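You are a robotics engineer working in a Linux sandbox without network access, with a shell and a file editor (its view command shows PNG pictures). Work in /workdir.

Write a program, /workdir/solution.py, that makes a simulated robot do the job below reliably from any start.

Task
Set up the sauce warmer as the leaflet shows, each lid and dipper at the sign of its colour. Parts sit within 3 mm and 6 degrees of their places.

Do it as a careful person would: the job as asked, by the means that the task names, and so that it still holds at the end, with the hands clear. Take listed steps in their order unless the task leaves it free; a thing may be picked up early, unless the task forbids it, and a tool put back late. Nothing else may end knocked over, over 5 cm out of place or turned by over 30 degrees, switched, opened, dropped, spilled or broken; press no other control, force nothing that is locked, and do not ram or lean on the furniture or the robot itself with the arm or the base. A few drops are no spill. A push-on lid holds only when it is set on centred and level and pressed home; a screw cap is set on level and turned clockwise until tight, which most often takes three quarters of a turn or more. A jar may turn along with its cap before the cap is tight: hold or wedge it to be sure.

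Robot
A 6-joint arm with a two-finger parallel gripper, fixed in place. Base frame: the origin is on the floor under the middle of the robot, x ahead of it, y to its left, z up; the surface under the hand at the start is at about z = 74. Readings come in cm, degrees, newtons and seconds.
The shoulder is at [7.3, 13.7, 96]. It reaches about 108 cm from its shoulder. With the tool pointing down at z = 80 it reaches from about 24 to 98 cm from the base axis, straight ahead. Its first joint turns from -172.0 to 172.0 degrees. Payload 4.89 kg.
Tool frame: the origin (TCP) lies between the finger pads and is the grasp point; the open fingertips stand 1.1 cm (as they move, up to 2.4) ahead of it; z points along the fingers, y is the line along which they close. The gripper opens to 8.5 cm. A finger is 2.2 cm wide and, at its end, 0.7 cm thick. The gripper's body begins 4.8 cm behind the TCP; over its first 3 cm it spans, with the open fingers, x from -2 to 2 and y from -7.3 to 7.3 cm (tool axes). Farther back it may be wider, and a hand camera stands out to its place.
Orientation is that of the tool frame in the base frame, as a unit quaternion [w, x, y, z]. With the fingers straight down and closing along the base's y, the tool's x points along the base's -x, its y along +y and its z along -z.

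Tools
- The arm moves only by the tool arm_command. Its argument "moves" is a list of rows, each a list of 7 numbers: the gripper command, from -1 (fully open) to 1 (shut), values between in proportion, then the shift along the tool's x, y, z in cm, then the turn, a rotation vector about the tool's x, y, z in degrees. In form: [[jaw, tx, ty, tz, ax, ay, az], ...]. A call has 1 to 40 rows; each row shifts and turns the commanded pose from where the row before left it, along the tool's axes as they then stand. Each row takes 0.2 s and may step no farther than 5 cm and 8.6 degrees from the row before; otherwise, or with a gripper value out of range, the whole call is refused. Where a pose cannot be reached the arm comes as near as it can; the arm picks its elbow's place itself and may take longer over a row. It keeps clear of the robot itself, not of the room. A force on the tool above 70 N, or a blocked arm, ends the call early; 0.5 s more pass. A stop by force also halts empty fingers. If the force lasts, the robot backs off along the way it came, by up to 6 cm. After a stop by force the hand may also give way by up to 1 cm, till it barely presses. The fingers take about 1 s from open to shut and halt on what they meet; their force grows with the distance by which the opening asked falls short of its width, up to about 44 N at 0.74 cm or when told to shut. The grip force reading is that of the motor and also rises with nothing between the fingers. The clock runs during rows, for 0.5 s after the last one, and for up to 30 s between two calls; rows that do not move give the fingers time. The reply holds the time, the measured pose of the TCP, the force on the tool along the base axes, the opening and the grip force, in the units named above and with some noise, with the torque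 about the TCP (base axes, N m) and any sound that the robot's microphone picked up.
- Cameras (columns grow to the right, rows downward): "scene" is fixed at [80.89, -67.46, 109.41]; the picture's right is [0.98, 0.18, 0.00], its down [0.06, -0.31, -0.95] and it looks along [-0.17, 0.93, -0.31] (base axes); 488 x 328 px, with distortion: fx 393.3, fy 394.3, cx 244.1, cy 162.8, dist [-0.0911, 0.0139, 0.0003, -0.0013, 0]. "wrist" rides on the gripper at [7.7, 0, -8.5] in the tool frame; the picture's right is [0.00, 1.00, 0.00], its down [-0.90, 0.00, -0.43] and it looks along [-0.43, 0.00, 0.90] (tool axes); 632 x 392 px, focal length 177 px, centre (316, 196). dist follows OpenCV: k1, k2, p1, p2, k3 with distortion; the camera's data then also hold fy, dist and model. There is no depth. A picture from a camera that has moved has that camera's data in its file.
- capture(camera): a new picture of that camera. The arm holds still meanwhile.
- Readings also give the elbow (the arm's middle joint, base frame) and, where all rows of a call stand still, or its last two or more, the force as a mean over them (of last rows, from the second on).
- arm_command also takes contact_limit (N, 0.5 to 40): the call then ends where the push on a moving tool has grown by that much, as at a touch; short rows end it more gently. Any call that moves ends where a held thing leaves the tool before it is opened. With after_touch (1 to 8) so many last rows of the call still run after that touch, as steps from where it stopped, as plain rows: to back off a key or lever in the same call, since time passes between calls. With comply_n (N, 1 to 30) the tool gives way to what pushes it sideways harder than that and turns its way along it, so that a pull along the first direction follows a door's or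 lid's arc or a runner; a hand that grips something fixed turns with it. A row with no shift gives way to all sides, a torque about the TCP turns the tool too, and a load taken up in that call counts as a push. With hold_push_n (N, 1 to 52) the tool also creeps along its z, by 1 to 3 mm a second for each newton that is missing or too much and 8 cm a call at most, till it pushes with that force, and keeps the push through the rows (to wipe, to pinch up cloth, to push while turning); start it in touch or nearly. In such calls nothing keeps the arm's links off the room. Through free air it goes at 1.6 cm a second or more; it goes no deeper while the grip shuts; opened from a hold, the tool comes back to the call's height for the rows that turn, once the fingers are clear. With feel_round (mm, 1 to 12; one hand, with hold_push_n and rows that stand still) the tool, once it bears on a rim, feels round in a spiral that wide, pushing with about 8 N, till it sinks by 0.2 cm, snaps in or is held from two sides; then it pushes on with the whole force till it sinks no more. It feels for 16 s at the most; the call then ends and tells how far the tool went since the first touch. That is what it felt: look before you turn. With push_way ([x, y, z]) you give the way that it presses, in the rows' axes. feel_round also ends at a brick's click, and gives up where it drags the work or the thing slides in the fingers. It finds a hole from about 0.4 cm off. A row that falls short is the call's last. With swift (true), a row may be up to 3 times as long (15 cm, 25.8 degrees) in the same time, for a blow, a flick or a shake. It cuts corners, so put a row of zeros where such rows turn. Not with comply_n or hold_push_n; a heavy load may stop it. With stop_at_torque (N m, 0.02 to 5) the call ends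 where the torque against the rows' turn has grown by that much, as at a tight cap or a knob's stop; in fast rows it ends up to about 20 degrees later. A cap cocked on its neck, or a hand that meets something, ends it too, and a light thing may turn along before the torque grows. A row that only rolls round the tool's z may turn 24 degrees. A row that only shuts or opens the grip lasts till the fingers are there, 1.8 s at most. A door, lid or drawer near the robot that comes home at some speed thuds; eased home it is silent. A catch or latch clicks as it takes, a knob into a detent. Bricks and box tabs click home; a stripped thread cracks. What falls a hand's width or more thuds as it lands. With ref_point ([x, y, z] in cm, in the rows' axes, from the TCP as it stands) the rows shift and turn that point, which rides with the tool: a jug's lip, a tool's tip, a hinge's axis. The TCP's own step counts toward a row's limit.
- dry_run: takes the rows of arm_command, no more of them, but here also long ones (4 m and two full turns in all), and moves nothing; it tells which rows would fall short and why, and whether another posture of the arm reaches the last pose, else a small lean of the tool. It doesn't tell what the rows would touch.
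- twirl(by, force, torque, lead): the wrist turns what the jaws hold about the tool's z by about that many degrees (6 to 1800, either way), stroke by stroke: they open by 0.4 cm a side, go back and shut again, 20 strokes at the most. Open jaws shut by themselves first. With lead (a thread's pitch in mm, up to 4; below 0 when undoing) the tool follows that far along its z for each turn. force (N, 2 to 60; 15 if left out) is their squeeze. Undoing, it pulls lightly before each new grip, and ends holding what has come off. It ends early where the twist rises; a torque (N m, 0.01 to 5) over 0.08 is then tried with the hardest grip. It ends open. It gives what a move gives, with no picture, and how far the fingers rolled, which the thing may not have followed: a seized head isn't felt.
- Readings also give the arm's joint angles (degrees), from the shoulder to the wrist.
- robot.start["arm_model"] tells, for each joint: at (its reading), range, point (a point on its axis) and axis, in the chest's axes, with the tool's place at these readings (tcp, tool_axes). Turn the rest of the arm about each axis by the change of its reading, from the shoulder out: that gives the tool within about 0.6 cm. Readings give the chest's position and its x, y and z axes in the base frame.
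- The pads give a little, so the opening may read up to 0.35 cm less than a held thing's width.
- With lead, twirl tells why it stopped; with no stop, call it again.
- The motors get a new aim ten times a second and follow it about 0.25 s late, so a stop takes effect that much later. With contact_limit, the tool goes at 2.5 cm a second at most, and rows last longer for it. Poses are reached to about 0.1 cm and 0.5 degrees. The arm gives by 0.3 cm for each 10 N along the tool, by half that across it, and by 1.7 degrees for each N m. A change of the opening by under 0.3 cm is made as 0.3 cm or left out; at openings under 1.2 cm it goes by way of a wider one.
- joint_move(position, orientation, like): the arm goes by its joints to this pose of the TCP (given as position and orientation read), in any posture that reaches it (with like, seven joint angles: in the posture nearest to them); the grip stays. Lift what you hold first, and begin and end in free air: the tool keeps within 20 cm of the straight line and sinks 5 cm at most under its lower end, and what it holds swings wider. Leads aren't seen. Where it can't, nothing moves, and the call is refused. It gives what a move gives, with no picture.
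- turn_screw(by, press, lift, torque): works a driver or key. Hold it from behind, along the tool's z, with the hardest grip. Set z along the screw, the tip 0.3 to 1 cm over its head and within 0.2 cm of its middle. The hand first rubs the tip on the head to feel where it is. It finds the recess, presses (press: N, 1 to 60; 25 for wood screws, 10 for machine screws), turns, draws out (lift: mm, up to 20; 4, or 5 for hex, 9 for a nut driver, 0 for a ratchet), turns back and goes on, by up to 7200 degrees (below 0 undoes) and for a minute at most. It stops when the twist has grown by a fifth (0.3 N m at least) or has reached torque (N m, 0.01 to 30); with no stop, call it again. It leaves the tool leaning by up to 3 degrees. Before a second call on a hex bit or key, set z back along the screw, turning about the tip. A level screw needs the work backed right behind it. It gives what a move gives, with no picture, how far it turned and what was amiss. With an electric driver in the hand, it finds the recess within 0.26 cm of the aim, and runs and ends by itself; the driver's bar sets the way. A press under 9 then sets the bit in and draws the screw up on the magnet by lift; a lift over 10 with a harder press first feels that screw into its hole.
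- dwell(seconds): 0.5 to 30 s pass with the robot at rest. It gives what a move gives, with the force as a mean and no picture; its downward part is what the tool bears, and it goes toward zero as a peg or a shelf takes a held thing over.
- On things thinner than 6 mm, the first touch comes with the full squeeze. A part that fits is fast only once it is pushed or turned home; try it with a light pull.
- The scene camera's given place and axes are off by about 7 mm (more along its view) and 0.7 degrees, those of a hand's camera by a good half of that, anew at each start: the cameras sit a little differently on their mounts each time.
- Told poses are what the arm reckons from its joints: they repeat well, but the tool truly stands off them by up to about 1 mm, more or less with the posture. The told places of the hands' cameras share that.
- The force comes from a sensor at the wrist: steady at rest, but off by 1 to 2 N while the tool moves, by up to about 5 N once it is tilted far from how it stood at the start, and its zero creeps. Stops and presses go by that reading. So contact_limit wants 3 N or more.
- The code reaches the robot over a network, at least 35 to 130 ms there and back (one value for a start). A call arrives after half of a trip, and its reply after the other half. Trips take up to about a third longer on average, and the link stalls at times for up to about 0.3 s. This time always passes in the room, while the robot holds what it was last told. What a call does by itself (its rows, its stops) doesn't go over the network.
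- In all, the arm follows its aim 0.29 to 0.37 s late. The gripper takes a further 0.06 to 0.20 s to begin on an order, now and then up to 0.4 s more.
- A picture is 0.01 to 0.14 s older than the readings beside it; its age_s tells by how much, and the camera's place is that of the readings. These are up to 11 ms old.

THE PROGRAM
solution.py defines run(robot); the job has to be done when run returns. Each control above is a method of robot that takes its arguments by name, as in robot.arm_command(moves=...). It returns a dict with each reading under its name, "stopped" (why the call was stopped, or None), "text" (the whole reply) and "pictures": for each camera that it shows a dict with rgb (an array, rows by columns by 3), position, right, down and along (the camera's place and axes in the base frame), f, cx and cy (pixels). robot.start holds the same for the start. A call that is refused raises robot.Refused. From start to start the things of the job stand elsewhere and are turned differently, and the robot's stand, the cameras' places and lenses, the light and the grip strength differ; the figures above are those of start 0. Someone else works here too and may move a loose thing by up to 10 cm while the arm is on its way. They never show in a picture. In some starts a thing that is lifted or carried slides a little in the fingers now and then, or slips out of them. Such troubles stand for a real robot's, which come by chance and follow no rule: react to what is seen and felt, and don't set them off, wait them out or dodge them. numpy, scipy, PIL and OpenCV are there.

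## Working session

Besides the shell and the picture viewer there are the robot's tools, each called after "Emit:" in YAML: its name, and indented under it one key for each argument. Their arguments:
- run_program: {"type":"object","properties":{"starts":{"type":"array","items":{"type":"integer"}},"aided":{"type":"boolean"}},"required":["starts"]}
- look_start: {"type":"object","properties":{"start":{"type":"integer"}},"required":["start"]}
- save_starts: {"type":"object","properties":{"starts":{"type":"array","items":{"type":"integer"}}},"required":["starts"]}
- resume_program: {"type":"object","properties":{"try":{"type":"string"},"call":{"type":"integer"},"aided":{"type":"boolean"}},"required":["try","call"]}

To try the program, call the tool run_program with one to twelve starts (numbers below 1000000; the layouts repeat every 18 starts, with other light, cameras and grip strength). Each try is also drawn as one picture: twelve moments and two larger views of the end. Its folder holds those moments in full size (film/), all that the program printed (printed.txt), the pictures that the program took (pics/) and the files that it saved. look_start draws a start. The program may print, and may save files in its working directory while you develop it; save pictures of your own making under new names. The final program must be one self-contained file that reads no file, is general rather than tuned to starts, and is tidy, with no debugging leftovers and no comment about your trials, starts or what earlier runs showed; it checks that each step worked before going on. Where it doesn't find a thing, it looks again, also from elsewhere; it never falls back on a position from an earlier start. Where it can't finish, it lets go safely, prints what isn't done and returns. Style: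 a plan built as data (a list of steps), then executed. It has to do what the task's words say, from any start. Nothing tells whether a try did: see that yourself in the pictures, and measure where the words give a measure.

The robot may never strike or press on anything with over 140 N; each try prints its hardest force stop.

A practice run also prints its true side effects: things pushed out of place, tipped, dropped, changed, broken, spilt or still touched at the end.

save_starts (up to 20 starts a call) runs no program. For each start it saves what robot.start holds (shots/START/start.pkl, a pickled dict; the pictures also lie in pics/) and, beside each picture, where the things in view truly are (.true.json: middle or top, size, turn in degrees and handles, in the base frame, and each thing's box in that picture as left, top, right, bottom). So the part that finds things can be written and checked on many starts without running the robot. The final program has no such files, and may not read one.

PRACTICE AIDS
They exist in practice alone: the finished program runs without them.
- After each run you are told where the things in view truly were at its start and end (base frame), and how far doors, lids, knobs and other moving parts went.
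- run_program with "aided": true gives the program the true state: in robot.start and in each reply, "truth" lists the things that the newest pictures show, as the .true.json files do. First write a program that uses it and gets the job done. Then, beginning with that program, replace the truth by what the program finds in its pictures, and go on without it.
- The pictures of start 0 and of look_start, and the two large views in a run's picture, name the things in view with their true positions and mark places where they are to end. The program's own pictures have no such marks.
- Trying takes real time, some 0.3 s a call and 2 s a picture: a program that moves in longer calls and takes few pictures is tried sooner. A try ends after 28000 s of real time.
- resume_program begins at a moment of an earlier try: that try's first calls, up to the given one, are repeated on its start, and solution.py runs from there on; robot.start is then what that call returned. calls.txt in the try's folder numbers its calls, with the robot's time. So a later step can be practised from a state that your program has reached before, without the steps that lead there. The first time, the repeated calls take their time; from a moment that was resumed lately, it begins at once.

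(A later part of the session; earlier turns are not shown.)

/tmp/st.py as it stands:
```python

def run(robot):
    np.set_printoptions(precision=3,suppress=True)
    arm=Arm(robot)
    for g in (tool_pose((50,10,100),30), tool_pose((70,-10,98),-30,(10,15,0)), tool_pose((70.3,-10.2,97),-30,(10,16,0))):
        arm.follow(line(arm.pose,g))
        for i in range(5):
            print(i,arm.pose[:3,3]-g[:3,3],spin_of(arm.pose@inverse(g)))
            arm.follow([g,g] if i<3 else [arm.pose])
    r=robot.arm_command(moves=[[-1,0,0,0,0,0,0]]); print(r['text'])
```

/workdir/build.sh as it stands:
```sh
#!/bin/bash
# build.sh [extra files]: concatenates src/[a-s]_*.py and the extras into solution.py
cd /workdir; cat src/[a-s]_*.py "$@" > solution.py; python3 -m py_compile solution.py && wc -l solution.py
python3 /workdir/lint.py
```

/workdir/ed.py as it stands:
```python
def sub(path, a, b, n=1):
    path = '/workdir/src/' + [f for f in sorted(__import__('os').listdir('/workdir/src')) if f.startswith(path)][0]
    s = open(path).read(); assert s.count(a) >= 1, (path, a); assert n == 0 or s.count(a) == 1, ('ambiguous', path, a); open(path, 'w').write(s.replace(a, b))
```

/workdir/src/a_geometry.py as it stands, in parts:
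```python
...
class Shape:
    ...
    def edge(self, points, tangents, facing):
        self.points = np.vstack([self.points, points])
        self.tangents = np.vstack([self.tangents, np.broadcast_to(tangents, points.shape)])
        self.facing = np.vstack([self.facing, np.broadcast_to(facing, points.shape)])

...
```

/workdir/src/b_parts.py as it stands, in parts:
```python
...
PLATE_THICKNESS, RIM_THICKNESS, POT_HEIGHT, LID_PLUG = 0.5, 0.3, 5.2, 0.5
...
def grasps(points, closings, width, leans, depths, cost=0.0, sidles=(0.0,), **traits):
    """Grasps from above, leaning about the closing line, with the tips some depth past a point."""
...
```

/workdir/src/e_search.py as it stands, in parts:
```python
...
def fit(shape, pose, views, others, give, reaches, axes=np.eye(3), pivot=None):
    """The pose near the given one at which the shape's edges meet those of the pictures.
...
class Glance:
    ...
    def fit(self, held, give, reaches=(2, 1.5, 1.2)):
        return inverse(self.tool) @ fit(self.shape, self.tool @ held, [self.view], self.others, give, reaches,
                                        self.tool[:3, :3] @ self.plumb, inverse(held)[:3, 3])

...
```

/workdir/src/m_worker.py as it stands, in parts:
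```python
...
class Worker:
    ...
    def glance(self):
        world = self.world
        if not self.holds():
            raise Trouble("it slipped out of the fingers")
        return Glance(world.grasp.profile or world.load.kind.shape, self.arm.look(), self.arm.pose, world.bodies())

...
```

```bash
cd /workdir && cat src/e_*.py
```

```text
SURE = 0.33         # from this support on, a thing counts as found


def fit(shape, pose, views, others, give, reaches, axes=np.eye(3), pivot=None):
    """The pose near the given one at which the shape's edges meet those of the pictures.

    give tells how far it may be expected to shift along the axes and to turn about them, round
    the pivot or else its middle.
    """
    pivot = shape.middle if pivot is None else pivot
    frame = np.kron(np.eye(2), axes)
    stiffness = frame @ np.diag(1 / np.square(give, dtype=float)) @ frame.T
    total = np.zeros(6)
    for reach in reaches:
        edges = [view.edges_of(shape, pose, others) for view in views]
        for _ in range(3):
            matrix, vector = stiffness.copy(), -stiffness @ total
            for view, seen in zip(views, edges):
                if len(seen[0]):
                    rows, offsets, _ = edge_equations(view, pose, pivot, seen, reach)
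                    matrix += rows.T @ rows / reach
                    vector += rows.T @ offsets / reach
            step = np.linalg.solve(matrix, vector)
            total += step
            pose = nudged(pose, step[:3], step[3:], moved(pose, pivot))
    return pose


@dataclass(frozen=True)
class Match:
    """How well pictures bear out a shape at a pose: its edges and its colours, each from 0 to 1."""
    pose: np.ndarray
    edges: float
    colours: float
    shown: float        # how much of it the pictures would show, all added up

    @property
    def support(self):
        return self.edges * self.colours

    @property
    def merit(self):
        return self.support * self.shown ** 0.2


def match(shape, pose, views, others=()):
    met, count, agreed = 0.0, 0, collections.defaultdict(list)
    for view in views:
        points, tangents = view.edges_of(shape, pose, others)
        if len(points):
            offset, clear, _ = view.measure(moved(pose, points), tangents @ pose[:3, :3].T, 1.5)
            met += (clear * ramp(abs(offset), 1.4, 0.6)).sum()
            count += len(points)
        for colour, patch in shape.colours_at(pose).items():
            patch = patch[view.sees(patch, others)]
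            if len(patch):
                agreed[colour] += list(sample(view.colours[colour], view.project(patch)[0][None])[0])
    coloured = min((np.mean(values) for values in agreed.values()), default=1.0)
    return Match(pose, met / (count + 10), ramp(coloured, 0.15, 0.65), count / len(shape.points))


def fitted(shape, guess, views, others, give, reaches=(4, 3, 2, 1.5, 1.2)):
    return match(shape, fit(shape, guess, views, others, give, reaches), views, others)


class Glance:
    """A view of a part in the fingers. Its methods take and give the part's pose in the tool's frame.

    One view tells little about distance. But between the pads a part all but only slides straight
    up or down, under its weight or a push, and turns about the closing line.
    """

    def __init__(self, shape, view, tool, others):
        self.shape, self.view, self.tool, self.others = shape, view, tool, others
        self.plumb = spin(np.degrees(np.arctan2(-tool[2, 0], -tool[2, 2])) * Y)[:3, :3]     # its z is down
        self.tinge = view.tinge(shape.dyed[0]) if shape.dyed else None

    def match(self, held):
        return match(self.shape, self.tool @ held, [self.view], self.others)

    def fit(self, held, give, reaches=(2, 1.5, 1.2)):
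        return inverse(self.tool) @ fit(self.shape, self.tool @ held, [self.view], self.others, give, reaches,
                                        self.tool[:3, :3] @ self.plumb, inverse(held)[:3, 3])

    def cover(self, held):
        """The pixels that the part's dyed block would cover, each as a vote by its colour.

        A face that is seen at a flat angle is a mirror: it need not show the colour at all.
        """
        if not self.shape.dyed:
            return np.zeros(1)
        colour, middle, half = self.shape.dyed
        view, pose, votes = self.view, self.tool @ held @ shift(middle), []
        eye, corners = moved(inverse(pose), view.eye), half * [*itertools.product((-1, 1), repeat=3)]
        for axis in np.flatnonzero(abs(eye) > half):
            pixels, _ = view.project(moved(pose, corners[corners[:, axis] * eye[axis] > 0]))
            face = np.zeros(view.free.shape, np.uint8)
            face = cv2.fillConvexPoly(face, cv2.convexHull(np.int32(16 * pixels)), 1, shift=4) * view.free > 0
            squarely = ramp((abs(eye) - half)[axis] / norm(eye), 0.2, 0.5)
            votes.append(view.colours[colour][face] - squarely * (1 - self.tinge[face]))
        return 1.4 * np.concatenate(votes)

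    def doubt(self, offsets, turn):
        """How much better than no slide a slide has to explain the pictures."""
        return 0.03 + 0.04 * np.hypot(norm(offsets @ self.plumb / (0.1, 0.3, 0.5)), turn / 5) ** 0.7

    def slides(self, held):
        """A few poses after a slide that is large enough to show plainly, all with strong edges."""
        view, pose = self.view, self.tool @ held
        outline, tangents = view.edges_of(self.shape, pose, self.others)
        if not len(outline):
            return []
        some = slice(None, None, len(outline) // 60 + 1)
        outline, tangents = outline[some], tangents[some]
        before, _, across = view.directions(moved(pose, outline), tangents @ pose[:3, :3].T)
        grid = np.mgrid[-0.18:0.19:0.06, 0:1, -1.2:2.31:0.07][:, :, 0].T @ self.plumb.T
        offsets, angles, merits = grid.reshape(-1, 3), np.arange(-24, 24.1, 0.5), []
        for angle in angles:
            pixels, _ = view.project(moved(self.tool, moved(spin(angle * Y) @ held, outline) + offsets[:, None]))
            slope = norm(sample(view.tones, pixels + across / 2) - sample(view.tones, pixels - across / 2))
            merits.append(np.where(view.shows(pixels), np.tanh(slope / 0.1), 0.3).mean(1) - self.doubt(offsets, angle))
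        merits = np.reshape(merits, (-1, *grid.shape[:2]))
        peaks = np.where(merits == ndimage.maximum_filter(merits, (11, 7, 13)), merits, -1).ravel()
        guesses = [shift(offsets[index % len(offsets)]) @ spin(angles[index // len(offsets)] * Y) @ held
                   for index in np.argsort(-peaks)[:4]]
        return [slid for slid in (self.fit(guess, (0.02, 0.05, 0.07, 1, 1.5, 1)) for guess in guesses)
                if abs(((view.project(moved(self.tool @ slid, outline))[0] - before) * across).sum(1)).max() > 1.8]


def likeliest_hold(held, slides, glances):
    """Of a part's pose in the hand, give or take a pixel, and some after slides, the one best borne out.

    A slide gains nothing by merely taking weak edges out of sight.
    """
    def merit(options):
        matches = map(Glance.match, glances, options)
        return np.mean([found.edges * min(found.shown / shown, 1) + glance.cover(option).sum() / area
                        for glance, option, found in zip(glances, options, matches)])

    def merit_of_slide(slid):
        slide = slid @ inverse(held)
        return merit([slid] * len(glances)) - 1.5 * glances[0].doubt(slide[:3, 3], norm(spin_of(slide)))
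    area, shown = max(len(glances[0].cover(held)), 300), max(glances[0].match(held).shown, 0.01)
    still = merit([glance.fit(held, (0.02, 0.02, 0.04, 0.3, 0.4, 0.3), [1.2]) for glance in glances])
    return max([slid for slid in slides if merit_of_slide(slid) > still], key=merit_of_slide, default=held)


def calibrate(mount, shape, pose, views):
    """Finds how the camera sits on the hand from views of one level shape; gives the shape's pose."""
    stiffness = np.diag(1 / np.square([3, 3, 3, 0.001, 0.001, 10] + [0.5] * 6))
    for reach in (7, 6, 5, 4, 3, 2, 1.5, 1.2, 1.2):
        edges = [view.edges_of(shape, pose, ()) for view in views]
        for _ in range(4):
            matrix, vector = stiffness.copy(), np.zeros(12)
            for view, seen in zip(views, edges):
                rows, offsets, points = edge_equations(view, pose, shape.middle, seen, reach)
                axes, rate = view.camera[:3, :3], rows[:, :3]
                rows = np.c_[rows, -rate @ axes, -np.radians(np.cross(points - view.eye, rate)) @ axes]
                matrix += rows.T @ rows
                vector += rows.T @ offsets
            step = np.linalg.solve(matrix, vector)
            pose = nudged(pose, step[:3], step[3:6], moved(pose, shape.middle))
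            mount.pose = mount.pose @ shift(step[6:9]) @ spin(step[9:])
    return pose


class Sweep:
    """Level slices through a region, each holding the edges and colours that views see there.

    Only what truly lies in a slice falls on the same cells from all views, so sliding a shape's
    level edges over the slices finds it without a first guess.
    """

    def __init__(self, views, frame, low, high, cell=0.25):
        self.views, self.frame, self.cell = views, frame, cell
        x, y = np.meshgrid(*[np.arange(a, b, cell) for a, b in zip(low, high)])
        self.grid, self.slices = np.dstack([x, y, 0 * x]), {}

    def slice(self, level):
        if level not in self.slices:
            points = np.float32(moved(self.frame, self.grid + 2 * level * self.cell * Z))
            sums, weights = {}, 0.03
            for view in self.views:
                pixels, _ = view.project(points)
                ways = points - view.eye
                nearness = 120 * self.cell * ways[..., 2] / (ways ** 2).sum(-1)
                weight = np.float32(view.shows(pixels, 4) * np.square(nearness ** 2))
                layers = {name: sample(image, pixels) for name, image in view.colours.items()}
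                layers["cos"], layers["sin"] = grain(sample(view.tones, pixels))
                for name, layer in layers.items():
                    sums[name] = sums.get(name, 0) + layer * weight
                weights += weight
            self.slices[level] = {name: cv2.GaussianBlur(layer / weights, (0, 0), 0.6)
                                  for name, layer in sums.items()}
        return self.slices[level]

    def gather(self, name, points, weights, window):
        """For each cell of a window, the weighted mean of a layer at points laid out from it."""
        (top, bottom), (left, right) = window
        total = np.zeros((bottom - top, right - left), np.float32)
        cells = np.rint(points / self.cell / (1, 1, 2)).astype(int)
        for (x, y, level), weight in zip(cells.tolist(), weights.tolist()):
            row, column = max(top + y, 0), max(left + x, 0)
            part = self.slice(level)[name][row:max(bottom + y, 0), column:max(right + x, 0)]
            if part.size:
                covered = total[row - top - y:, column - left - x:][:len(part), :part.shape[1]]
                cv2.scaleAdd(part, weight, covered, covered)
        return total / len(points)

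    def score(self, shape, lie, allowed):
        """The score at each allowed cell for a shape that lies in a given way over it."""
        whole = [(0, size) for size in allowed.shape]
        score = allowed * np.min([self.gather(colour, patch, np.ones(len(patch)), whole)
                                  for colour, patch in shape.colours_at(lie).items()], axis=0)
        score *= score > 0.2
        if score.any():
            window = [(cells.min(), cells.max() + 1) for cells in np.nonzero(score)]
            eye = moved(inverse(lie), 500 * Z)
            points, tangents = shape.edges_from(eye)
            tangents = tangents @ lie[:3, :3].T
            keep = np.flatnonzero((abs(tangents[:, 2]) < 0.7) & ~shape.hides(points, eye))
            keep = keep[::len(keep) // 200 + 1]
            points, doubled = moved(lie, points[keep]), 2 * np.arctan2(tangents[keep, 1], tangents[keep, 0])
            score[tuple(slice(*span) for span in window)] *= (
                0.15 - self.gather("cos", points, np.cos(doubled), window)
                - self.gather("sin", points, np.sin(doubled), window))
        return score

    def guesses(self, shape, lies, count, taken=()):
        """The likeliest poses of a shape whose middle is not over a (shape, pose) body in taken."""
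        allowed = np.ones(self.grid.shape[:2], bool)
        for body, pose in taken:
            local = moved(inverse(pose) @ self.frame, self.grid)
            if abs(pose[2, 2]) > 0.7:
                allowed &= ((local < body.bounds[0]) | (local > body.bounds[1]))[..., :2].any(-1)
        best, which = np.zeros(allowed.shape, np.float32), np.zeros(allowed.shape, int)
        for index, lie in enumerate(lies):
            score = self.score(shape, lie, allowed)
            which[score > best] = index
            best = np.maximum(best, score)
        rows, columns = np.nonzero((best == ndimage.maximum_filter(best, 7)) & (best > 0.04))
        around = cv2.dilate(best, np.uint8(abs(np.hypot(*np.mgrid[-5:6, -5:6]) - 4.5) < 0.6))
        order = np.argsort((0.85 * around - best)[rows, columns])[:count]       # peaks before ridges
        return [self.frame @ shift(self.grid[row, column]) @ lies[which[row, column]]
                for row, column in zip(rows[order], columns[order])]

    def spots(self, colour):
        """The points at which several views agree on seeing a colour, the surest first."""
        ballots = [np.float32((view.free > 0) * (1.5 * view.colours[colour] - 0.5)) for view in self.views]
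        points = [moved(self.frame, self.grid + z * Z) for z in np.arange(-1.5, 20, 2 * self.cell)]
        votes = ndimage.gaussian_filter([sum(sample(ballot, view.project(level)[0])
                                             for ballot, view in zip(ballots, self.views)) for level in points], 1)
        lumps, count = ndimage.label(votes > np.maximum(1.1, 0.8 * ndimage.maximum_filter(votes, (7, 15, 15))))
        order = np.argsort(-ndimage.maximum(votes, lumps, np.arange(1, count + 1))) + 1 if count else []
        return [moved(self.frame, self.grid[0, 0] + (0, 0, -1.5) + self.cell * np.array([column, row, 2 * level]))
                for level, row, column in ndimage.center_of_mass(votes, lumps, order)]


def agreement(views, points, tangents):
    """For each row of edge points, how well views bear out that edges run through them."""
    total = np.zeros(len(points))
    for view, start in itertools.product(views, range(0, len(points), 600)):
        rows = slice(start, start + 600)
        pixels = view.project(points[rows])[0]
        x, y = np.moveaxis(unit(view.project(points[rows] + 0.05 * tangents[rows])[0] - pixels), -1, 0)
        cos, sin = np.moveaxis(sample(view.grain, pixels), -1, 0)
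        total[rows] += (cos * (y * y - x * x) - sin * 2 * x * y).mean(1)
    return total


def likeliest(shape, poses, views, count):
    """Of an array of poses, the few that views bear out best, all different and none deep in the table."""
    some = slice(None, None, len(shape.points) // 70 + 1)
    points = shape.points[some] @ poses[:, :3, :3].swapaxes(1, 2) + poses[:, None, :3, 3]
    above = points[..., 2].min(1) > TABLE_HEIGHT - 1
    poses, points = poses[above], points[above]
    scores = agreement(views, points, shape.tangents[some] @ poses[:, :3, :3].swapaxes(1, 2))
    for _ in range(count if above.any() else 0):
        best = scores.argmax()
        scores[norm(points[:, ::8] - points[best, ::8]).max(1) < 1.5] = -np.inf
        yield poses[best]


def poses_about(shape, spot, views):
    """The likeliest poses, turned any way, of a shape whose dyed block lies at a spot."""
    step = 40 / norm(shape.points - shape.dyed[1]).max()
    angles = [(yaw, tilt, roll - yaw) for tilt in np.arange(step / 2, 180, step) for roll in range(0, 360, 30)
              for yaw in np.arange(0, 360, step / np.sin(np.radians(tilt)))]
    poses = np.tile(shift(spot), (len(angles), 1, 1))
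    poses[:, :3, :3] = Rotation.from_euler("ZXZ", angles, degrees=True).as_matrix()
    return likeliest(shape, poses @ shift(-shape.dyed[1]), sorted(views, key=lambda view: norm(view.eye - spot))[:5], 8)


def long_edges(views, near):
    """The ends of long straight edges that views agree on, within 25 cm of a point; the surest first."""
    heights, found = np.mgrid[0:22:0.4, 0:22:0.4].reshape(2, -1).T + TABLE_HEIGHT, []
    parts = np.linspace(0, 1, 12)[:, None]
    for view in views:
        grey = cv2.normalize(view.tones.sum(2), None, 0, 255, cv2.NORM_MINMAX, cv2.CV_8U)
        for segment in cv2.createLineSegmentDetector().detect(grey)[0].reshape(-1, 2, 2):
            if norm(segment[1] - segment[0]) > 50 and view.shows(segment.mean(0), 3):
                rays = np.c_[(segment - view.centre) / view.focal, (1, 1)] @ view.camera[:3, :3].T
                ends = view.eye + rays * ((heights - view.eye[2]) / rays[:, 2])[..., None]
                ends = ends[norm(ends - near).max(1) < 25]
                if len(ends):
                    along = ends[:, 1:] - ends[:, :1]
                    scores = agreement(views, ends[:, :1] + parts * along, unit(along))
                    found.append((scores.max(), ends[scores.argmax()]))
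    return [ends for _, ends in sorted(found, key=lambda pair: -pair[0])]


def poses_along(shape, ends, views):
    """The likeliest poses of a long sheet that has one of its long edges on the line through two points."""
    edge = shift(ends.mean(0)) @ spin(swing(X, ends[1] - ends[0]))
    rolled = np.array([edge @ spin(roll * X) for roll in range(0, 360, 5)])
    slid = np.array([shift(x, y, -shape.middle[2]) for x in np.arange(-12, 12.1, 0.5) for _, y, _ in shape.bounds])
    return likeliest(shape, (rolled[rolled[:, 2, 2] > 0, None] @ slid).reshape(-1, 4, 4), views, 2)


def ways_to_lie(kind, turn, height):
    """Poses of a part at rest, headed every way, with its coloured spot over the origin."""
    shape, pose = kind.shape, spin(turn)
    spot = next(iter(shape.colours_at(pose).values())).mean(0)
    points = moved(pose, shape.outline)
    pose = shift(-spot[0], -spot[1], height - points[:, 2].min()) @ pose
    upright = abs(pose[2, 2]) > 0.999
    if kind.symmetry == 0:
        turns = [0] if upright else np.arange(0, 360, 30 if pose[2, 2] > 0.9 else 15)
    else:
        step = min(15, 40 / norm((points - spot)[:, :2]).max())
        turns = np.arange(0, 360 / kind.symmetry if upright else 360, max(step, 3))
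    return [spin(angle * Z) @ pose for angle in turns]


def overlaps(shape, pose, others, taken, depth=0.25):
    """Whether a shape reaches into one of the other (shape, pose) bodies, or lies within a taken one."""
    def inside(point, body):
        return (np.minimum(point - body.bounds[0], body.bounds[1] - point) > -0.3).all()
    return (any(body.distance(moved(inverse(at) @ pose, shape.outline), 0).min() < -depth for body, at in others)
            or any(inside(moved(inverse(at) @ pose, shape.middle), body) for body, at in taken))


def touches(shape, pose, others):
    """Whether a shape lies on or against one of the other (shape, pose) bodies, or all but."""
    points = moved(pose, np.vstack([shape.outline, shape.points]))
    return any(body.distance(moved(inverse(at), points), 0).min() < 0.65 for body, at in others)


def is_sound(shape, found, others, taken):
    return found.support > SURE and found.shown > 0.3 and not overlaps(shape, found.pose, others, taken, depth=0.4)


def fit_at_rest(kind, guess, sweep, others, give):
    """The match of a part that may be shifted and turned by give.

    If it all but stands upright, it does; and so for standing on the board or the table.
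    """
    shape, views = kind.shape, sweep.views
    found = fitted(shape, guess, views, others, give)
    tilt = swing(found.pose[:3, 2], Z)
    if norm(tilt) > 14:
        return found
    upright = nudged(found.pose, turn=tilt, about=moved(found.pose, shape.middle))
    for floor in sweep.frame[2, 3] - np.array([0, BOARD_THICKNESS]):
        if abs(upright[2, 3] - floor) < 0.4:
            upright[2, 3], give = floor, (*give[:2], 0.01)
    level = fitted(shape, upright, views, others, (*give[:3], 0.01, 0.01, 8), (3, 2, 1.5, 1.2))
    leans = kind.tumbles and np.radians(norm(tilt)) * shape.radius > 0.35 and found.support > level.support + 0.05
    return found if leans else level


def askew(shape, pose):
    """Poses turned either way about each axis of a shape, too far for a fit from its pose to get there."""
    return [nudged(pose, turn=turn * axis, about=moved(pose, shape.middle))
            for axis in pose[:3, :3].T for turn in (-15, 15)]


def search(sweep, kind, rests, count, others, taken, along=()):
    """The matches of up to count parts of a kind that lie in one of the rests, the best first.

    The other bodies may hide a part, as may those along with it, whose poses are in its frame and
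    which keep it from tilting.
    """
    shape, tilt, candidates, found = kind.shape, 0.5 if along else 8, [], []
    for turn, heights in rests:
        lies = [lie for height in heights for lie in ways_to_lie(kind, turn, height)]
        for guess in sweep.guesses(shape, lies, count + 2, taken):
            if not overlaps(shape, guess, others, taken, depth=0.25 * len(heights)):
                hiding = [*others, *((body, guess @ at) for body, at in along)]
                candidates.append(fit_at_rest(kind, guess, sweep, hiding, (1, 1, 0.2 * len(heights), tilt, tilt, 8)))
    for candidate in sorted(candidates, key=lambda candidate: -candidate.support):
        chosen = [(shape, other.pose) for other in found]
        if len(found) < count and is_sound(shape, candidate, [*others, *chosen], [*taken, *chosen]):
            found.append(candidate)
    return found


PLAIN = 0.08        # a face without a mark has less contrast than this


def right_way_up(shape, pose, views):
    """The pose of a part, turned over if need be so that it has its mark where the views show one."""
    if not shape.mark:
        return pose
    points, facing = shape.mark

    def contrast(pose):
        at, way = moved(pose, points), pose[:3, :3] @ facing
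        seen = [sample(view.tones, view.project(at)[0][None])[0].std(0).sum() for view in views
                if unit(view.eye - at.mean(0)) @ way >= 0.3 * norm(way)]
        return np.median(seen) if seen else PLAIN
    return max(pose, pose @ nudged(shift(shape.middle), turn=180 * Y) @ shift(-shape.middle), key=contrast)
```

```bash
cd /workdir && cat src/x_debug.py src/f_arm.py; cat st.py
```

```text
# ---- development only
import pickle, time, os, sys, traceback
np.set_printoptions(precision=2, suppress=True, linewidth=200)
_L = open('log.txt', 'w', buffering=1); _S = dict(n=0, W=None, step='', fits=[], calls=0, done=[], troubles=0)
_RES = open('/workdir/resume.txt').read().strip() if os.path.exists('/workdir/resume.txt') else None
_MAXT = int(open('/workdir/maxtrouble.txt').read()) if os.path.exists('/workdir/maxtrouble.txt') else 999
def LOG(*a): print(f"[{_S['calls']}]", *a, file=_L)
_KEYS = 'clock,position,orientation,ft_force,mean force,wrist_torque,gripper_width,grip_force,joint angles,elbow,joints allow a turn about the tool\'s z of,chest position,chest axes'.split(',')
class _Robot:
    def __init__(s, r, start): s.r = r; s.start = start; s.Refused = r.Refused
    def __getattr__(s, n):
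        def f(**k):
            rep = getattr(s.r, n)(**k); _S['calls'] += 1
            if isinstance(rep, dict) and rep.get('truth'): _S['truth'] = rep['truth']
            if n == 'arm_command':
                _S['rep'] = rep; extra = [l for l in rep['text'].strip().split('\n') if l.split(':')[0] not in _KEYS and not l.startswith('stopped')]
                if extra or rep['stopped'] and 'as much as was asked' not in rep['stopped']: LOG('   CMD', {a: b for a, b in k.items() if a != 'moves'}, rep['stopped'], '|', extra)
            if n == 'dry_run' and 'fall short' in rep['text']: LOG('   DRY', rep['text'][:100])
            return rep
        return f
_look = Arm.look
def look(s):
    v = _look(s); v.n = _S['calls']; v.opening = s.opening; v.tool = s.pose; return v
Arm.look = look
def rel(a, b, shape):
    d = inverse(a) @ b; return f"{moved(d, shape.middle) - shape.middle} {spin_of(d).round(1)}"
def keep(tag, thing, views, before, pose=None):
    W = _S['W']; _S['fits'].append(dict(tag=tag, step=_S['step'], kind=thing.kind.name, before=before, pose=(thing.pose if pose is None else pose).copy(), views=[(v.n, v.opening, v.tool) for v in views], mount=W.arm.mount.pose, board=W.world.board, place=thing.place,
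        carried=[(W.world.load.kind.name, p) for _, p in (views[0].carried if views else []) if W.world.load and thing is not W.world.load],
        others=[(t.kind.name, t.pose.copy()) for t in W.world.things if t is not thing], stands=[(t.kind.name, p) for t, (_, p) in W.world.stands.items()]))
def wrap(cls, name):
    def deco(g):
        f = getattr(cls, name); setattr(cls, name, lambda s, *a, **k: g(f, s, *a, **k))
    return deco
def mm(m): return f'e{m.edges:.2f} c{m.colours:.1f} s{m.shown:.1f}'
@wrap(Scout, 'refit')
def _(f, s, thing, views, *a, **k):
    b = thing.pose.copy(); r = f(s, thing, views, *a, **k); m = match(thing.kind.shape, thing.pose, views, s.world.bodies(thing))
    keep('refit', thing, views, b)
    if not r or gap(b, thing.pose)[0] > .1 or m.support < .45: LOG('  refit', thing.kind.name, r, mm(m), rel(b, thing.pose, thing.kind.shape))
    return r
@wrap(Scout, 'has_left')
def _(f, s, thing, views):
    r = f(s, thing, views)
    if r: LOG('  LEFT', thing.kind.name, mm(match(thing.kind.shape, thing.pose, views, s.world.bodies(thing)))); keep('left', thing, views, thing.pose)
    return r
@wrap(Worker, 'check_hold')
def _(f, s, **k):
    h0 = s.world.carried[1]; v = f(s, **k); b = s.arm.pose @ h0; t = s.world.load; c, v.carried = v.carried, []; p = c[0][1]; m = match(s.world.grasp.profile or t.kind.shape, p, [v], s.world.bodies()); keep('hold', t, [v], b, p); v.carried = c
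    R = s.arm.pose[:3, :3]; g = gap(p, b); t.pose = p
    LOG('  hold' if g[0] < (.25 if k or s.world.grasp.wedging else .001) and g[1] < 3 else '  SLID', f'w{s.arm.opening:.2f}', mm(m), (p - b)[:3, 3] @ R, (spin_of(p @ inverse(b)) @ R).round(1), truly(t)); return v
_lh = likeliest_hold
def likeliest_hold(held, slides, glances):
    r = _lh(held, slides, glances)
    if len(glances) > 1 and r is held: LOG('  no slide after all')
    return r
@wrap(Worker, 'pick')
def _(f, s, T):
    g = T.grasp; a, b = T.source @ g.tool, T.goal @ g.tool
    LOG(f"{_S['step']}: pick at {moved(inverse(s.world.board), T.thing.middle).round(1)} tilt {angle_between(T.source[:3,2],Z):.0f} cost {T.cost:.1f} w{g.width} lean {angle_between(a[:3,2],-Z):.0f}/{angle_between(b[:3,2],-Z):.0f} clr {s.world.pick_clearance(T.thing,g,T.source):.1f}/{s.world.place_clearance(T.thing,g,T.goal):.1f} hid {s.world.hidden(T.thing, raised(T.goal, T.thing.kind.entry + .5), g):.1f}")
    return f(s, T)
@wrap(World, 'way_up')
def _(f, s, start, pose):
    r = f(s, start, pose)
    if len(r) != len(s.way_out(s.load, pose, s.grasp)): LOG('  SIDESTEP', (r[1] - r[0])[:3, 3] @ s.board[:3, :3])
    return r
@wrap(Worker, 'is_home')
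def _(f, s, goal):
    r = f(s, goal); LOG('  home', r, (s.arm.pose @ s.world.carried[1] - goal)[:3, 3] @ s.scout.base.pose[:3, :3], 'stopped' if s.arm.stopped else 'no stop'); return r
def truly(t):
    T = [u for u in _S.get('truth', []) if all(w in u['name'] for w in t.kind.name.replace('plate', 'rack').split())]
    if not T: return ''
    u = min(T, key=lambda u: norm(u['centre'] - t.middle)); R = _S['W'].scout.base.pose[:3, :3]; B = [b for b in _S['truth'] if 'base' in b['name']]
    if B: _S['tb'] = shift(*B[0]['centre'][:2], B[0]['foot_top_z'][0]) @ spin(B[0]['yaw'] * Z)
    return f"| true {(u['centre'] - t.middle) @ R} tilt {u['tilt']}" + (f" inbase {(u['centre'] - _S['tb'][:3, 3]) @ spin(heading(_S['W'].scout.base.pose) * Z)[:3, :3]}" if 'tb' in _S and t.place is not None else '')
@wrap(Worker, 'check_seat')
def _(f, s, t, views):
    p = t.place; f(s, t, views); q, t.place = t.place, p
    LOG('  SITS', t.kind.name, q is not None and not t.lost, rel(s.scout.base.pose @ p, t.pose, t.kind.shape), truly(t)); t.place = q
@wrap(Scout, 'examine')
def _(f, s, t, pose, views):
    n = len(views); f(s, t, pose, views); keep('exam', t, views[n:] or views, pose); LOG('  examine', t.kind.name, not t.lost, mm(match(t.kind.shape, t.pose, views[n:] or views, s.world.bodies(t))), rel(pose, t.pose, t.kind.shape), truly(t))
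def dump(s):
    w = s.world; T = w.things + ([w.load] if w.load else [])
    pickle.dump(dict(things=[(t.kind.name, t.pose, t.place, t.lost) for t in T], stands={T.index(t): p for t, (_, p) in w.stands.items()}, board=w.board, mount=s.arm.mount.pose, jaw=s.arm.jaw,
        calls=_S['calls'], start={k: v for k, v in s.arm.robot.start.items() if k != 'pictures'}, rep={k: v for k, v in _S['rep'].items() if k != 'pictures'},
        v2=1, load=w.load and (w.grasp.tool, w.grasp.width, w.grasp.cost, w.grasp.sidle, w.grasp.wedging, w.grasp.grounded, w.grasp.rearing, w.grasp.profile is not None), mk=w.load and w.grasp.makeshift), open(f"state{_S['calls']}.pkl", 'wb'))
def restore(s, D):
    w = s.world; T = [Thing(s.scout.kinds[n], p, pl, h and 'v2' in D) for n, p, pl, h in D['things']]; w.things = list(T); s.scout.base = [t for t in T if t.kind.name == 'base'][0]
    w.stands = {T[i]: (T[i].kind.stand, p) for i, p in D['stands'].items()}; w.board = D['board']; w.furniture = [table_shape()]; s.arm.mount.pose = D['mount']; s.arm.jaw = D['jaw']; s.arm.note(D['rep'])
    _S['calls'] = D['calls']; _S['rep'] = D['rep']
    if D['load']: w.load = w.things.pop(); w.grasp = Grasp(*D['load'][:7], makeshift=D.get('mk', False), profile=next(g.profile for g in w.load.kind.grasps if g.profile) if D['load'][7] else None)
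@wrap(Worker, 'attempt')
def _(f, s, step):
    dump(s); _S['step'] = step.name; return f(s, step)
@wrap(Worker, 'recover')
def _(f, s, tr):
    if tr: LOG(' TROUBLE', tr, moved(inverse(s.world.board), s.arm.pose[:3, 3]).round(1)); _S['troubles'] += 1
    if _S['troubles'] > _MAXT: raise KeyboardInterrupt
    if tr and s.world.load: dump(s)
    return f(s, tr)
@wrap(Worker, '__init__')
def _(f, s, *a):
    _S['W'] = s; return f(s, *a)
@wrap(Scout, 'find_again')
def _(f, s, t, *a):
    b = t.middle; r = f(s, t, *a); LOG('  found again', t.kind.name, moved(inverse(s.world.board), b).round(1), '->', moved(inverse(s.world.board), t.middle).round(1), f'tilt {angle_between(t.pose[:3,2],Z):.0f}'); return r
@wrap(Scout, 'candidates')
def _(f, s, t, sweep, seats=()):
    keep('cand', t, sweep.views, t.pose); _S['fits'][-1].update(seats=list(seats), grid=(sweep.grid[0, 0, :2], sweep.grid[-1, -1, :2], sweep.cell), lost=[u.lost for u in s.world.things if u is not t]); r = f(s, t, sweep, seats)
    LOG('  cands', [f"{mm(x)} {moved(inverse(s.world.board) @ x.pose, t.kind.shape.middle).round(1)} t{angle_between(x.pose[:3,2],Z):.0f}" for x in r[:3]]); return r
@wrap(Scout, 'find_all')
def _(f, s, w):
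    if _RES:
        W = _S['W']; restore(W, pickle.load(open('/workdir/' + _RES, 'rb')))
        if W.world.load: W.recover(None)
        return
    r = f(s, w); LOG('board', s.world.board[:3, 3], round(heading(s.world.board), 1), 'mount', s.arm.mount.pose[:3, 3], spin_of(s.arm.mount.pose), 'base', s.base.pose[:3, 3], spin_of(spin(-heading(s.base.pose) * Z) @ s.base.pose)); return r
_search = search
def search(sweep, kind, rests, count, *a, **k):
    t = time.process_time(); r = _search(sweep, kind, rests, count, *a, **k)
    if len(r) < count or min(x.support for x in r) < .45 or _S['step']: LOG('  search', kind.name, len(rests), [mm(x) for x in r], f'{time.process_time()-t:.0f}s')
    return r
import json
_INJ = json.load(open('/workdir/inject.txt')) if os.path.exists('/workdir/inject.txt') else None
if _INJ:
    _S.update(tried=collections.Counter(), quit=set(), per=collections.Counter())
    @wrap(Worker, 'undone')
    def _(f, s):
        bad = set(_S['quit'])
        for st in s.plan:
            if bad & set(st.onto): bad.add(st.name)
        return [st for st in f(s) if st.name not in bad and any(t.kind.name == st.kind and t.place is None for t in s.world.things + [s.world.load] * bool(s.world.load)) + (not s.world.things) and not any(w in st.name for w in _INJ['skip'])]
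    @wrap(Worker, 'recover')
    def _(f, s, tr):
        if tr:
            _S['per'][_S['step']] += 9 if 'any more' in str(tr) else 3 if 'no grasp' in str(tr) else 0 if 'test drop' in str(tr) else 1
            if _S['per'][_S['step']] > 7:
                LOG(' QUIT', _S['step'], tr); _S['quit'].add(_S['step']); _S['step'] = ''
                if s.world.load and s.holds(): s.put_aside()
                if 'any more' in str(tr): s.world.things[:] = [t for t in s.world.things if not t.lost]; _S['gone'] = _S.get('gone', 0) + 1
                if _S.get('gone', 0) > 1: raise KeyboardInterrupt
                for t in s.world.things: t.lost = False
                return
        return f(s, tr)
    @wrap(Worker, 'insert')
    def _(f, s, step):
        if 'rng' not in _S: _S['rng'] = np.random.default_rng(int(1000 * abs(s.world.board[0, 3])) + _INJ.get('seed', 0))
        _S['drop'] = _S['tried'][step.name] < _INJ.get('n', 1) and _S['rng'].random() < _INJ['p'].get(step.kind.split()[-1], 0); _S['tried'][step.name] += 1
        try: return f(s, step)
        finally: _S['drop'] = False
    @wrap(Arm, 'follow')
    def _(f, s, poses, **k):
        if not _S.get('drop'): return f(s, poses, **k)
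        _S['drop'] = False; n = max(2, int(len(poses) * _S['rng'].uniform(*_INJ.get('at', (.15, 1.05))))); poses = (poses + poses[-1:] * 9)[:n + 2]
        if len(poses) > 30: f(s, poses[:-20]); poses = poses[-20:]
        rows = s.rows(poses + poses[-1:] * 3); wide = max(1 - 2 * (s.opening + 1.5) / FULL_OPENING, -1)
        for r in rows[-5:]: r[0] = wide
        s.note(s.robot.arm_command(moves=rows)); LOG(' INJECT', _S['step'], moved(inverse(_S['W'].world.board), s.pose[:3, 3]).round(1))
        f(s, [s.pose] * 2); s.stopped = 'test drop'; return False
_run = run
def run(robot):
    t = time.time()
    try: _run(_Robot(robot, pickle.load(open('/workdir/' + _RES, 'rb'))['start'] if _RES else robot.start))
    except KeyboardInterrupt: LOG('too many troubles')
    except Exception: LOG(traceback.format_exc()); raise
    finally:
        pickle.dump(_S['fits'], open('fits.pkl', 'wb')); LOG('END', f'{time.time()-t:.0f}s real, cpu {time.process_time():.0f}s, clock', _S['rep'].get('clock'))
# --------------------------------------------------------------------------------------- arm

class Trouble(Exception):
    """Something did not go as planned; the step may be tried again."""

    weight = 1      # it uses up so many of the step's attempts


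class Gone(Trouble):
    """A long search for a thing was in vain."""

    weight = 6


class BadHold(Trouble):
    """The part in the hand has to be put down and taken anew."""


class Missing(Trouble):
    """Things are not where they were thought to be."""

    def __init__(self, things, reason=None):
        super().__init__(reason or "not where it was: " + ", ".join(thing.kind.name for thing in things))
        self.things = things


def tool_pose(position, yaw, lean=(0, 0, 0)):
    """The tool pointing down, its camera behind it as seen along yaw, then leaned by a turn."""
    return shift(position) @ spin(lean) @ spin(yaw * Z) @ spin(180 * Y)


def yaw_and_lean(pose):
    lean = swing(-Z, pose[:3, 2])
    return heading(spin(-lean) @ pose @ spin(-180 * Y)), lean


def line(start, goal, step=3.0):
    """Poses along a straight move, a step apart at most."""
    offset, turn = goal[:3, 3] - start[:3, 3], spin_of(goal @ inverse(start))
    count = int(max(norm(offset) / step, norm(turn) / min(8.0, 4 * step))) + 1
    return [nudged(start, offset * k / count, turn * k / count) for k in range(1, count + 1)]


class Links:
    """The arm's inverse kinematics in the posture it starts in: elbow up, wrist outward."""

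    MAST = (-5.0, -14.0)        # stands on the pedestal, behind the arm
    # for angles of the first joint, how far the upper arm can lean back before it nears the mast
    LEAN_BACK = (-5, 20, 30, 42, 72, 100, 115), (50, 37, 23, 16, 14.5, 5, 0)

    def __init__(self, start):
        model = start["arm_model"]
        point, axis = np.array(model["point"]) + start["chest position"], np.array(model["axis"])
        sideways, tcp = axis[1], np.add(model["tcp"], start["chest position"])

        def in_plane(vector):
            return norm(vector - sideways * (vector @ sideways))
        self.shoulder = point[0]
        self.upper, self.fore = in_plane(point[3] - point[1]), in_plane(point[4] - point[3])
        self.offset = (point[5] - point[0]) @ sideways
        self.hand = (tcp - point[5]) @ axis[6]
        self.knuckle = in_plane(tcp - self.hand * axis[6] - point[5])
        self.overshoot = 0.0

    def admit(self, pose):
        """Widens the limits as far as to take in the pose that the arm is in, so that it can get away."""
        self.overshoot = max(self.overshoot + 0.1 - self.solve(pose)[0], 0)

    def solve(self, pose):
        """For a tool pose: room left to the arm's limits, last joint angle, points along the arm."""
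        along = pose[:3, 2]
        wrist = pose[:3, 3] - self.hand * along - self.shoulder
        turn = np.arctan2(wrist[1], wrist[0]) - np.arcsin(min(1, self.offset / np.hypot(*wrist[:2])))
        out, sideways = np.array([np.cos(turn), np.sin(turn), 0]), np.array([-np.sin(turn), np.cos(turn), 0])
        back = unit(cross(sideways, along))
        joint = wrist + self.knuckle * back
        forearm_end = joint - self.offset * sideways
        span = norm(forearm_end)
        roll = np.degrees(np.arctan2(cross(back, pose[:3, 0]) @ along, back @ pose[:3, 0]))
        foot = (self.upper ** 2 - self.fore ** 2 + span ** 2) / (2 * span)
        elbow = unit(forearm_end) * foot + cross(unit(forearm_end), sideways) * np.sqrt(
            max(self.upper ** 2 - foot ** 2, 0))
        points = self.shoulder + [wrist, (wrist + joint) / 2, joint, (joint + forearm_end) / 2,
                                  *(forearm_end + np.outer(np.arange(6) / 5, elbow - forearm_end))]
        lean_back = np.degrees(np.arctan2(-elbow @ out, elbow[2]))
        room = min(self.upper + self.fore - 1.0 - span, span - 15.0, forearm_end @ out - 5.0,
                   (173 - abs(roll)) / 3, (60 - abs(angle_between(sideways, along) - 90)) / 3,
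                   norm(points[:8, :2] - self.MAST).min() - 12.0,
                   (np.interp(np.degrees(turn), *self.LEAN_BACK) - lean_back) / 2)
        return room + self.overshoot, roll, points


class Arm:
    """The robot's controls in terms of poses, and its latest readings."""

    def __init__(self, robot):
        self.robot, self.links, self.mount = robot, Links(robot.start), Mount()
        self.jaw = -1.0
        self.note(robot.start)

    def note(self, reply):
        w, x, y, z = reply["orientation"]
        self.pose = shift(reply["position"])
        self.pose[:3, :3] = Rotation.from_quat([x, y, z, w]).as_matrix()
        self.links.admit(self.pose)
        self.opening = reply["gripper_width"]
        self.stopped = reply["stopped"] or ("out of reach" if "out of reach" in reply["text"] else None)

    def rows(self, poses):
        steps = [inverse(a) @ b for a, b in itertools.pairwise([self.pose, *poses])]
        return [[self.jaw, *step[:3, 3].tolist(), *spin_of(step).tolist()] for step in steps]

    def can_follow(self, route, then):
        """Whether the arm can go along a route, and then on to up to ten poses."""
        some = route[::-(len(route) // 30 + 1)][::-1]
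        return "fall short" not in self.robot.dry_run(moves=self.rows([*some, *then]))["text"]

    def follow(self, poses, **options):
        """Goes through poses that lie a row apart. Tells whether it got through without a stop."""
        rows = self.rows(poses)
        for start in range(0, len(rows), 40):
            self.note(self.robot.arm_command(moves=rows[start:start + 40], **options))
            if self.stopped:
                return False
        return True

    def glide(self, *legs, **options):
        """Goes straight from goal to goal, each given with its step. Tells whether it got through."""
        poses = [self.pose]
        for goal, step in legs:
            poses += [*line(poses[-1], goal, step), goal]
        return self.follow(poses[1:], **options)

    def settle(self, goal, points):
        """Goes to a pose near by, again and again till some points of the tool are well in line."""
        for _ in range(4):
            if norm((moved(self.pose, points) - moved(goal, points)) * (1, 1, 0.3)).max() < 0.06:
                break
            if not self.glide((goal, 0.5)):
                raise Trouble(f"the arm was stopped: {self.stopped}")

    def set_opening(self, opening):
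        self.jaw = float(np.clip(1 - 2 * opening / FULL_OPENING, -1, 1))
        self.follow([self.pose, self.pose])

    def look(self):
        picture = self.robot.capture(camera="wrist")["pictures"]["wrist"]
        return View(picture, self.opening, self.mount)


# offline: W = state('runs/X/stateN.pkl')
from dev import *
class Fake:
    def __init__(s, start): s.start = start
def state(path):
    D = pickle.load(open('/workdir/' + path, 'rb')); s = Worker(Fake(D['start']), make_plan())
    w = s.world; T = [Thing(s.scout.kinds[n], p, pl, h and 'v2' in D) for n, p, pl, h in D['things']]; w.things = list(T); s.scout.base = [t for t in T if t.kind.name == 'base'][0]
    w.stands = {T[i]: (T[i].kind.stand, p) for i, p in D['stands'].items()}; w.board = D['board']; w.furniture = [table_shape()]; s.arm.mount.pose = D['mount']; s.arm.jaw = D['jaw']; s.arm.note(D['rep'])
    if D['load']: w.load = w.things.pop(); w.grasp = Grasp(*D['load'][:5])
    return s
def named(W, n): return [t for t in W.world.things if t.kind.name == n]
plan = {s.name: s for s in make_plan()}
```

```bash
cd /workdir && python3 - <<'E'
from ed import sub
sub('b_', '''    under the plate for that, it is raised on its far end until it is steep enough to hang in the pinch.
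    """
    result = []
    for side in (-1, 1):
''', '''    under the plate for that, it is raised on its far end until it is steep enough to hang in the pinch.
    If it has fallen on its side, it hangs from a pinch on the middle of its upper edge.
    """
    result = []
    for side in (-1, 1):
        result += grasps([(0, 3.7, PLATE_THICKNESS / 2)], [side * Z], PLATE_THICKNESS, side * np.array([65, 90, 115]),
                         (0.6,), makeshift=True, blind=True, rearing=(-4.7 * Y, Y))
''')
sub('m_', '''        if kind.heavy:
            held = glance.fit(held, give=(0.5''', '''        if kind.heavy and not world.grasp.blind:
            held = glance.fit(held, give=(0.5''')
E
./build.sh src/x_debug.py; cat dev.py | head -20; ls runs/064_start103/ | head -30; cat runs/053*/../053_start*/log.txt | grep -E "INJECT|found again|TROUBLE" | head -20; cat t56.py
```

```text
2547 solution.py
long lines: []
import glob,pickle,sys,json,time
for f in sorted(glob.glob('/workdir/src/[a-s]_*.py')): exec(compile(open(f).read(),f,'exec'))
np.set_printoptions(precision=2,suppress=True,linewidth=160)
def loadpic(base):
    j=json.load(open(base+'.json')); j['rgb']=cv2.imread(base+'.png')[:,:,::-1].copy(); return j
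def truth(s):
    T=[]
    for c in ('scene','wrist'):
        for t in json.load(open(f'/workdir/shots/{s%18}/pics/000_{c}.true.json'))['things']:
            if not any(u['centre']==t['centre'] for u in T): T.append(t)
    return T
def true_board(s):
    t=[t for t in truth(s) if t['name'].startswith('red sambal')][0]
    g=[t for t in truth(s) if t['name'].startswith('yellow dhal')][0]
    return shift(*t['centre'][:2],75)@spin(t['yaw']*Z)@shift(-20,12.5,0)
def overlay(v,bodies,s=4,pad=12,size=None,crop=True):
    uv=np.vstack([v.project(moved(pose,v.edges_of(shape,pose,[])[0]))[0] for shape,pose in bodies])
    if crop and len(uv): l,t_=np.maximum(uv.min(0)-pad,0).astype(int); r,b=(uv.max(0)+pad).astype(int)
    else: l=t_=0; r=b=1000
    im=v.rgb[t_:b,l:r,::-1]
calls.txt
film
film.png
fits.pkl
log.txt
pics
printed.txt
solution.py
state110.pkl
state130.pkl
state153.pkl
state201.pkl
state216.pkl
state235.pkl
state282.pkl
state299.pkl
state322.pkl
state341.pkl
state351.pkl
state396.pkl
state416.pkl
state426.pkl
state471.pkl
state488.pkl
state506.pkl
state525.pkl
state543.pkl
state564.pkl
state582.pkl
state59.pkl
[173]  INJECT top plate [-48.6  -3.3  14.7]
[174]  TROUBLE the arm was stopped on its way: test drop [-48.6  -3.3  14.7]
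[197]   found again base [-25.2   6.5   2. ] -> [-25.2   6.5   2. ] tilt 0
[218]   found again plate [-48.1   0.6  14. ] -> [-50.1  -3.    1.8] tilt 0
[273]   found again pot [-61.4 -18.5   3.2] -> [-71.   13.    2.4] tilt 14
[100]  INJECT top plate [-23.4  -3.2  14.7]
[101]  TROUBLE the arm was stopped on its way: test drop [-23.4  -3.2  14.7]
[124]   found again base [-0.   6.5  2. ] -> [-0.   6.5  2. ] tilt 0
[145]   found again plate [-22.8   0.6  14.1] -> [-24.2  -3.2   1.1] tilt 12
[173]  INJECT top plate [-48.6  -3.3  14.7]
[174]  TROUBLE the arm was stopped on its way: test drop [-48.6  -3.3  14.7]
[197]   found again base [-25.2   6.5   2. ] -> [-25.2   6.5   2. ] tilt 0
[218]   found again plate [-48.1   0.6  14. ] -> [-50.1  -3.    1.8] tilt 0
[273]   found again pot [-61.4 -18.5   3.2] -> [-71.   13.    2.4] tilt 14
[100]  INJECT top plate [-23.4  -3.2  14.7]
[101]  TROUBLE the arm was stopped on its way: test drop [-23.4  -3.2  14.7]
[124]   found again base [-0.   6.5  2. ] -> [-0.   6.5  2. ] tilt 0
[145]   found again plate [-22.8   0.6  14.1] -> [-24.2  -3.2   1.1] tilt 12
# t56.py STATE KIND: clearances of all grasps on the loose, tilted part of that kind, and the move planned
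from st import *
W=state(sys.argv[1]); w=W.world; t=min((t for t in named(W,sys.argv[2]) if t.place is None),key=lambda t:t.pose[2,2]); B=inverse(w.board)
print('middle',moved(B,t.middle),'z axis',(B@t.pose)[:3,2],'y axis',(B@t.pose)[:3,1],'robot',(B@np.eye(4))[:3,3],'base',(B@W.scout.base.pose)[:3,3],'grasps',len(t.kind.grasps))
R=[]
for g in t.kind.grasps:
  for P in t.kind.equivalents(t.pose):
    tool=P@g.tool; lean=angle_between(tool[:3,2],-Z)
    if lean<80:
        room=w.links.solve(tool)[0]; R.append((w.pick_clearance(t,g,P),room,lean,g.width,g.grounded,*(g.tool@shift(0,0,fingertip(g.width)))[:3,3]))
R=np.array(R); print(len(R)); print(R[np.argsort(-R[:,0])[:int(sys.argv[3]) if len(sys.argv)>3 else 6]])
step=[s for s in W.undone() if s.kind==t.kind.name][0]; t0=time.time(); T=w.next_move([t],t.kind.equivalents(W.seat(step)),W.arm.pose)
print(T and (T.cost,T.grasp.width,T.grasp.makeshift,angle_between(T.goal[:3,2],Z)),f'{time.time()-t0:.0f}s')
```

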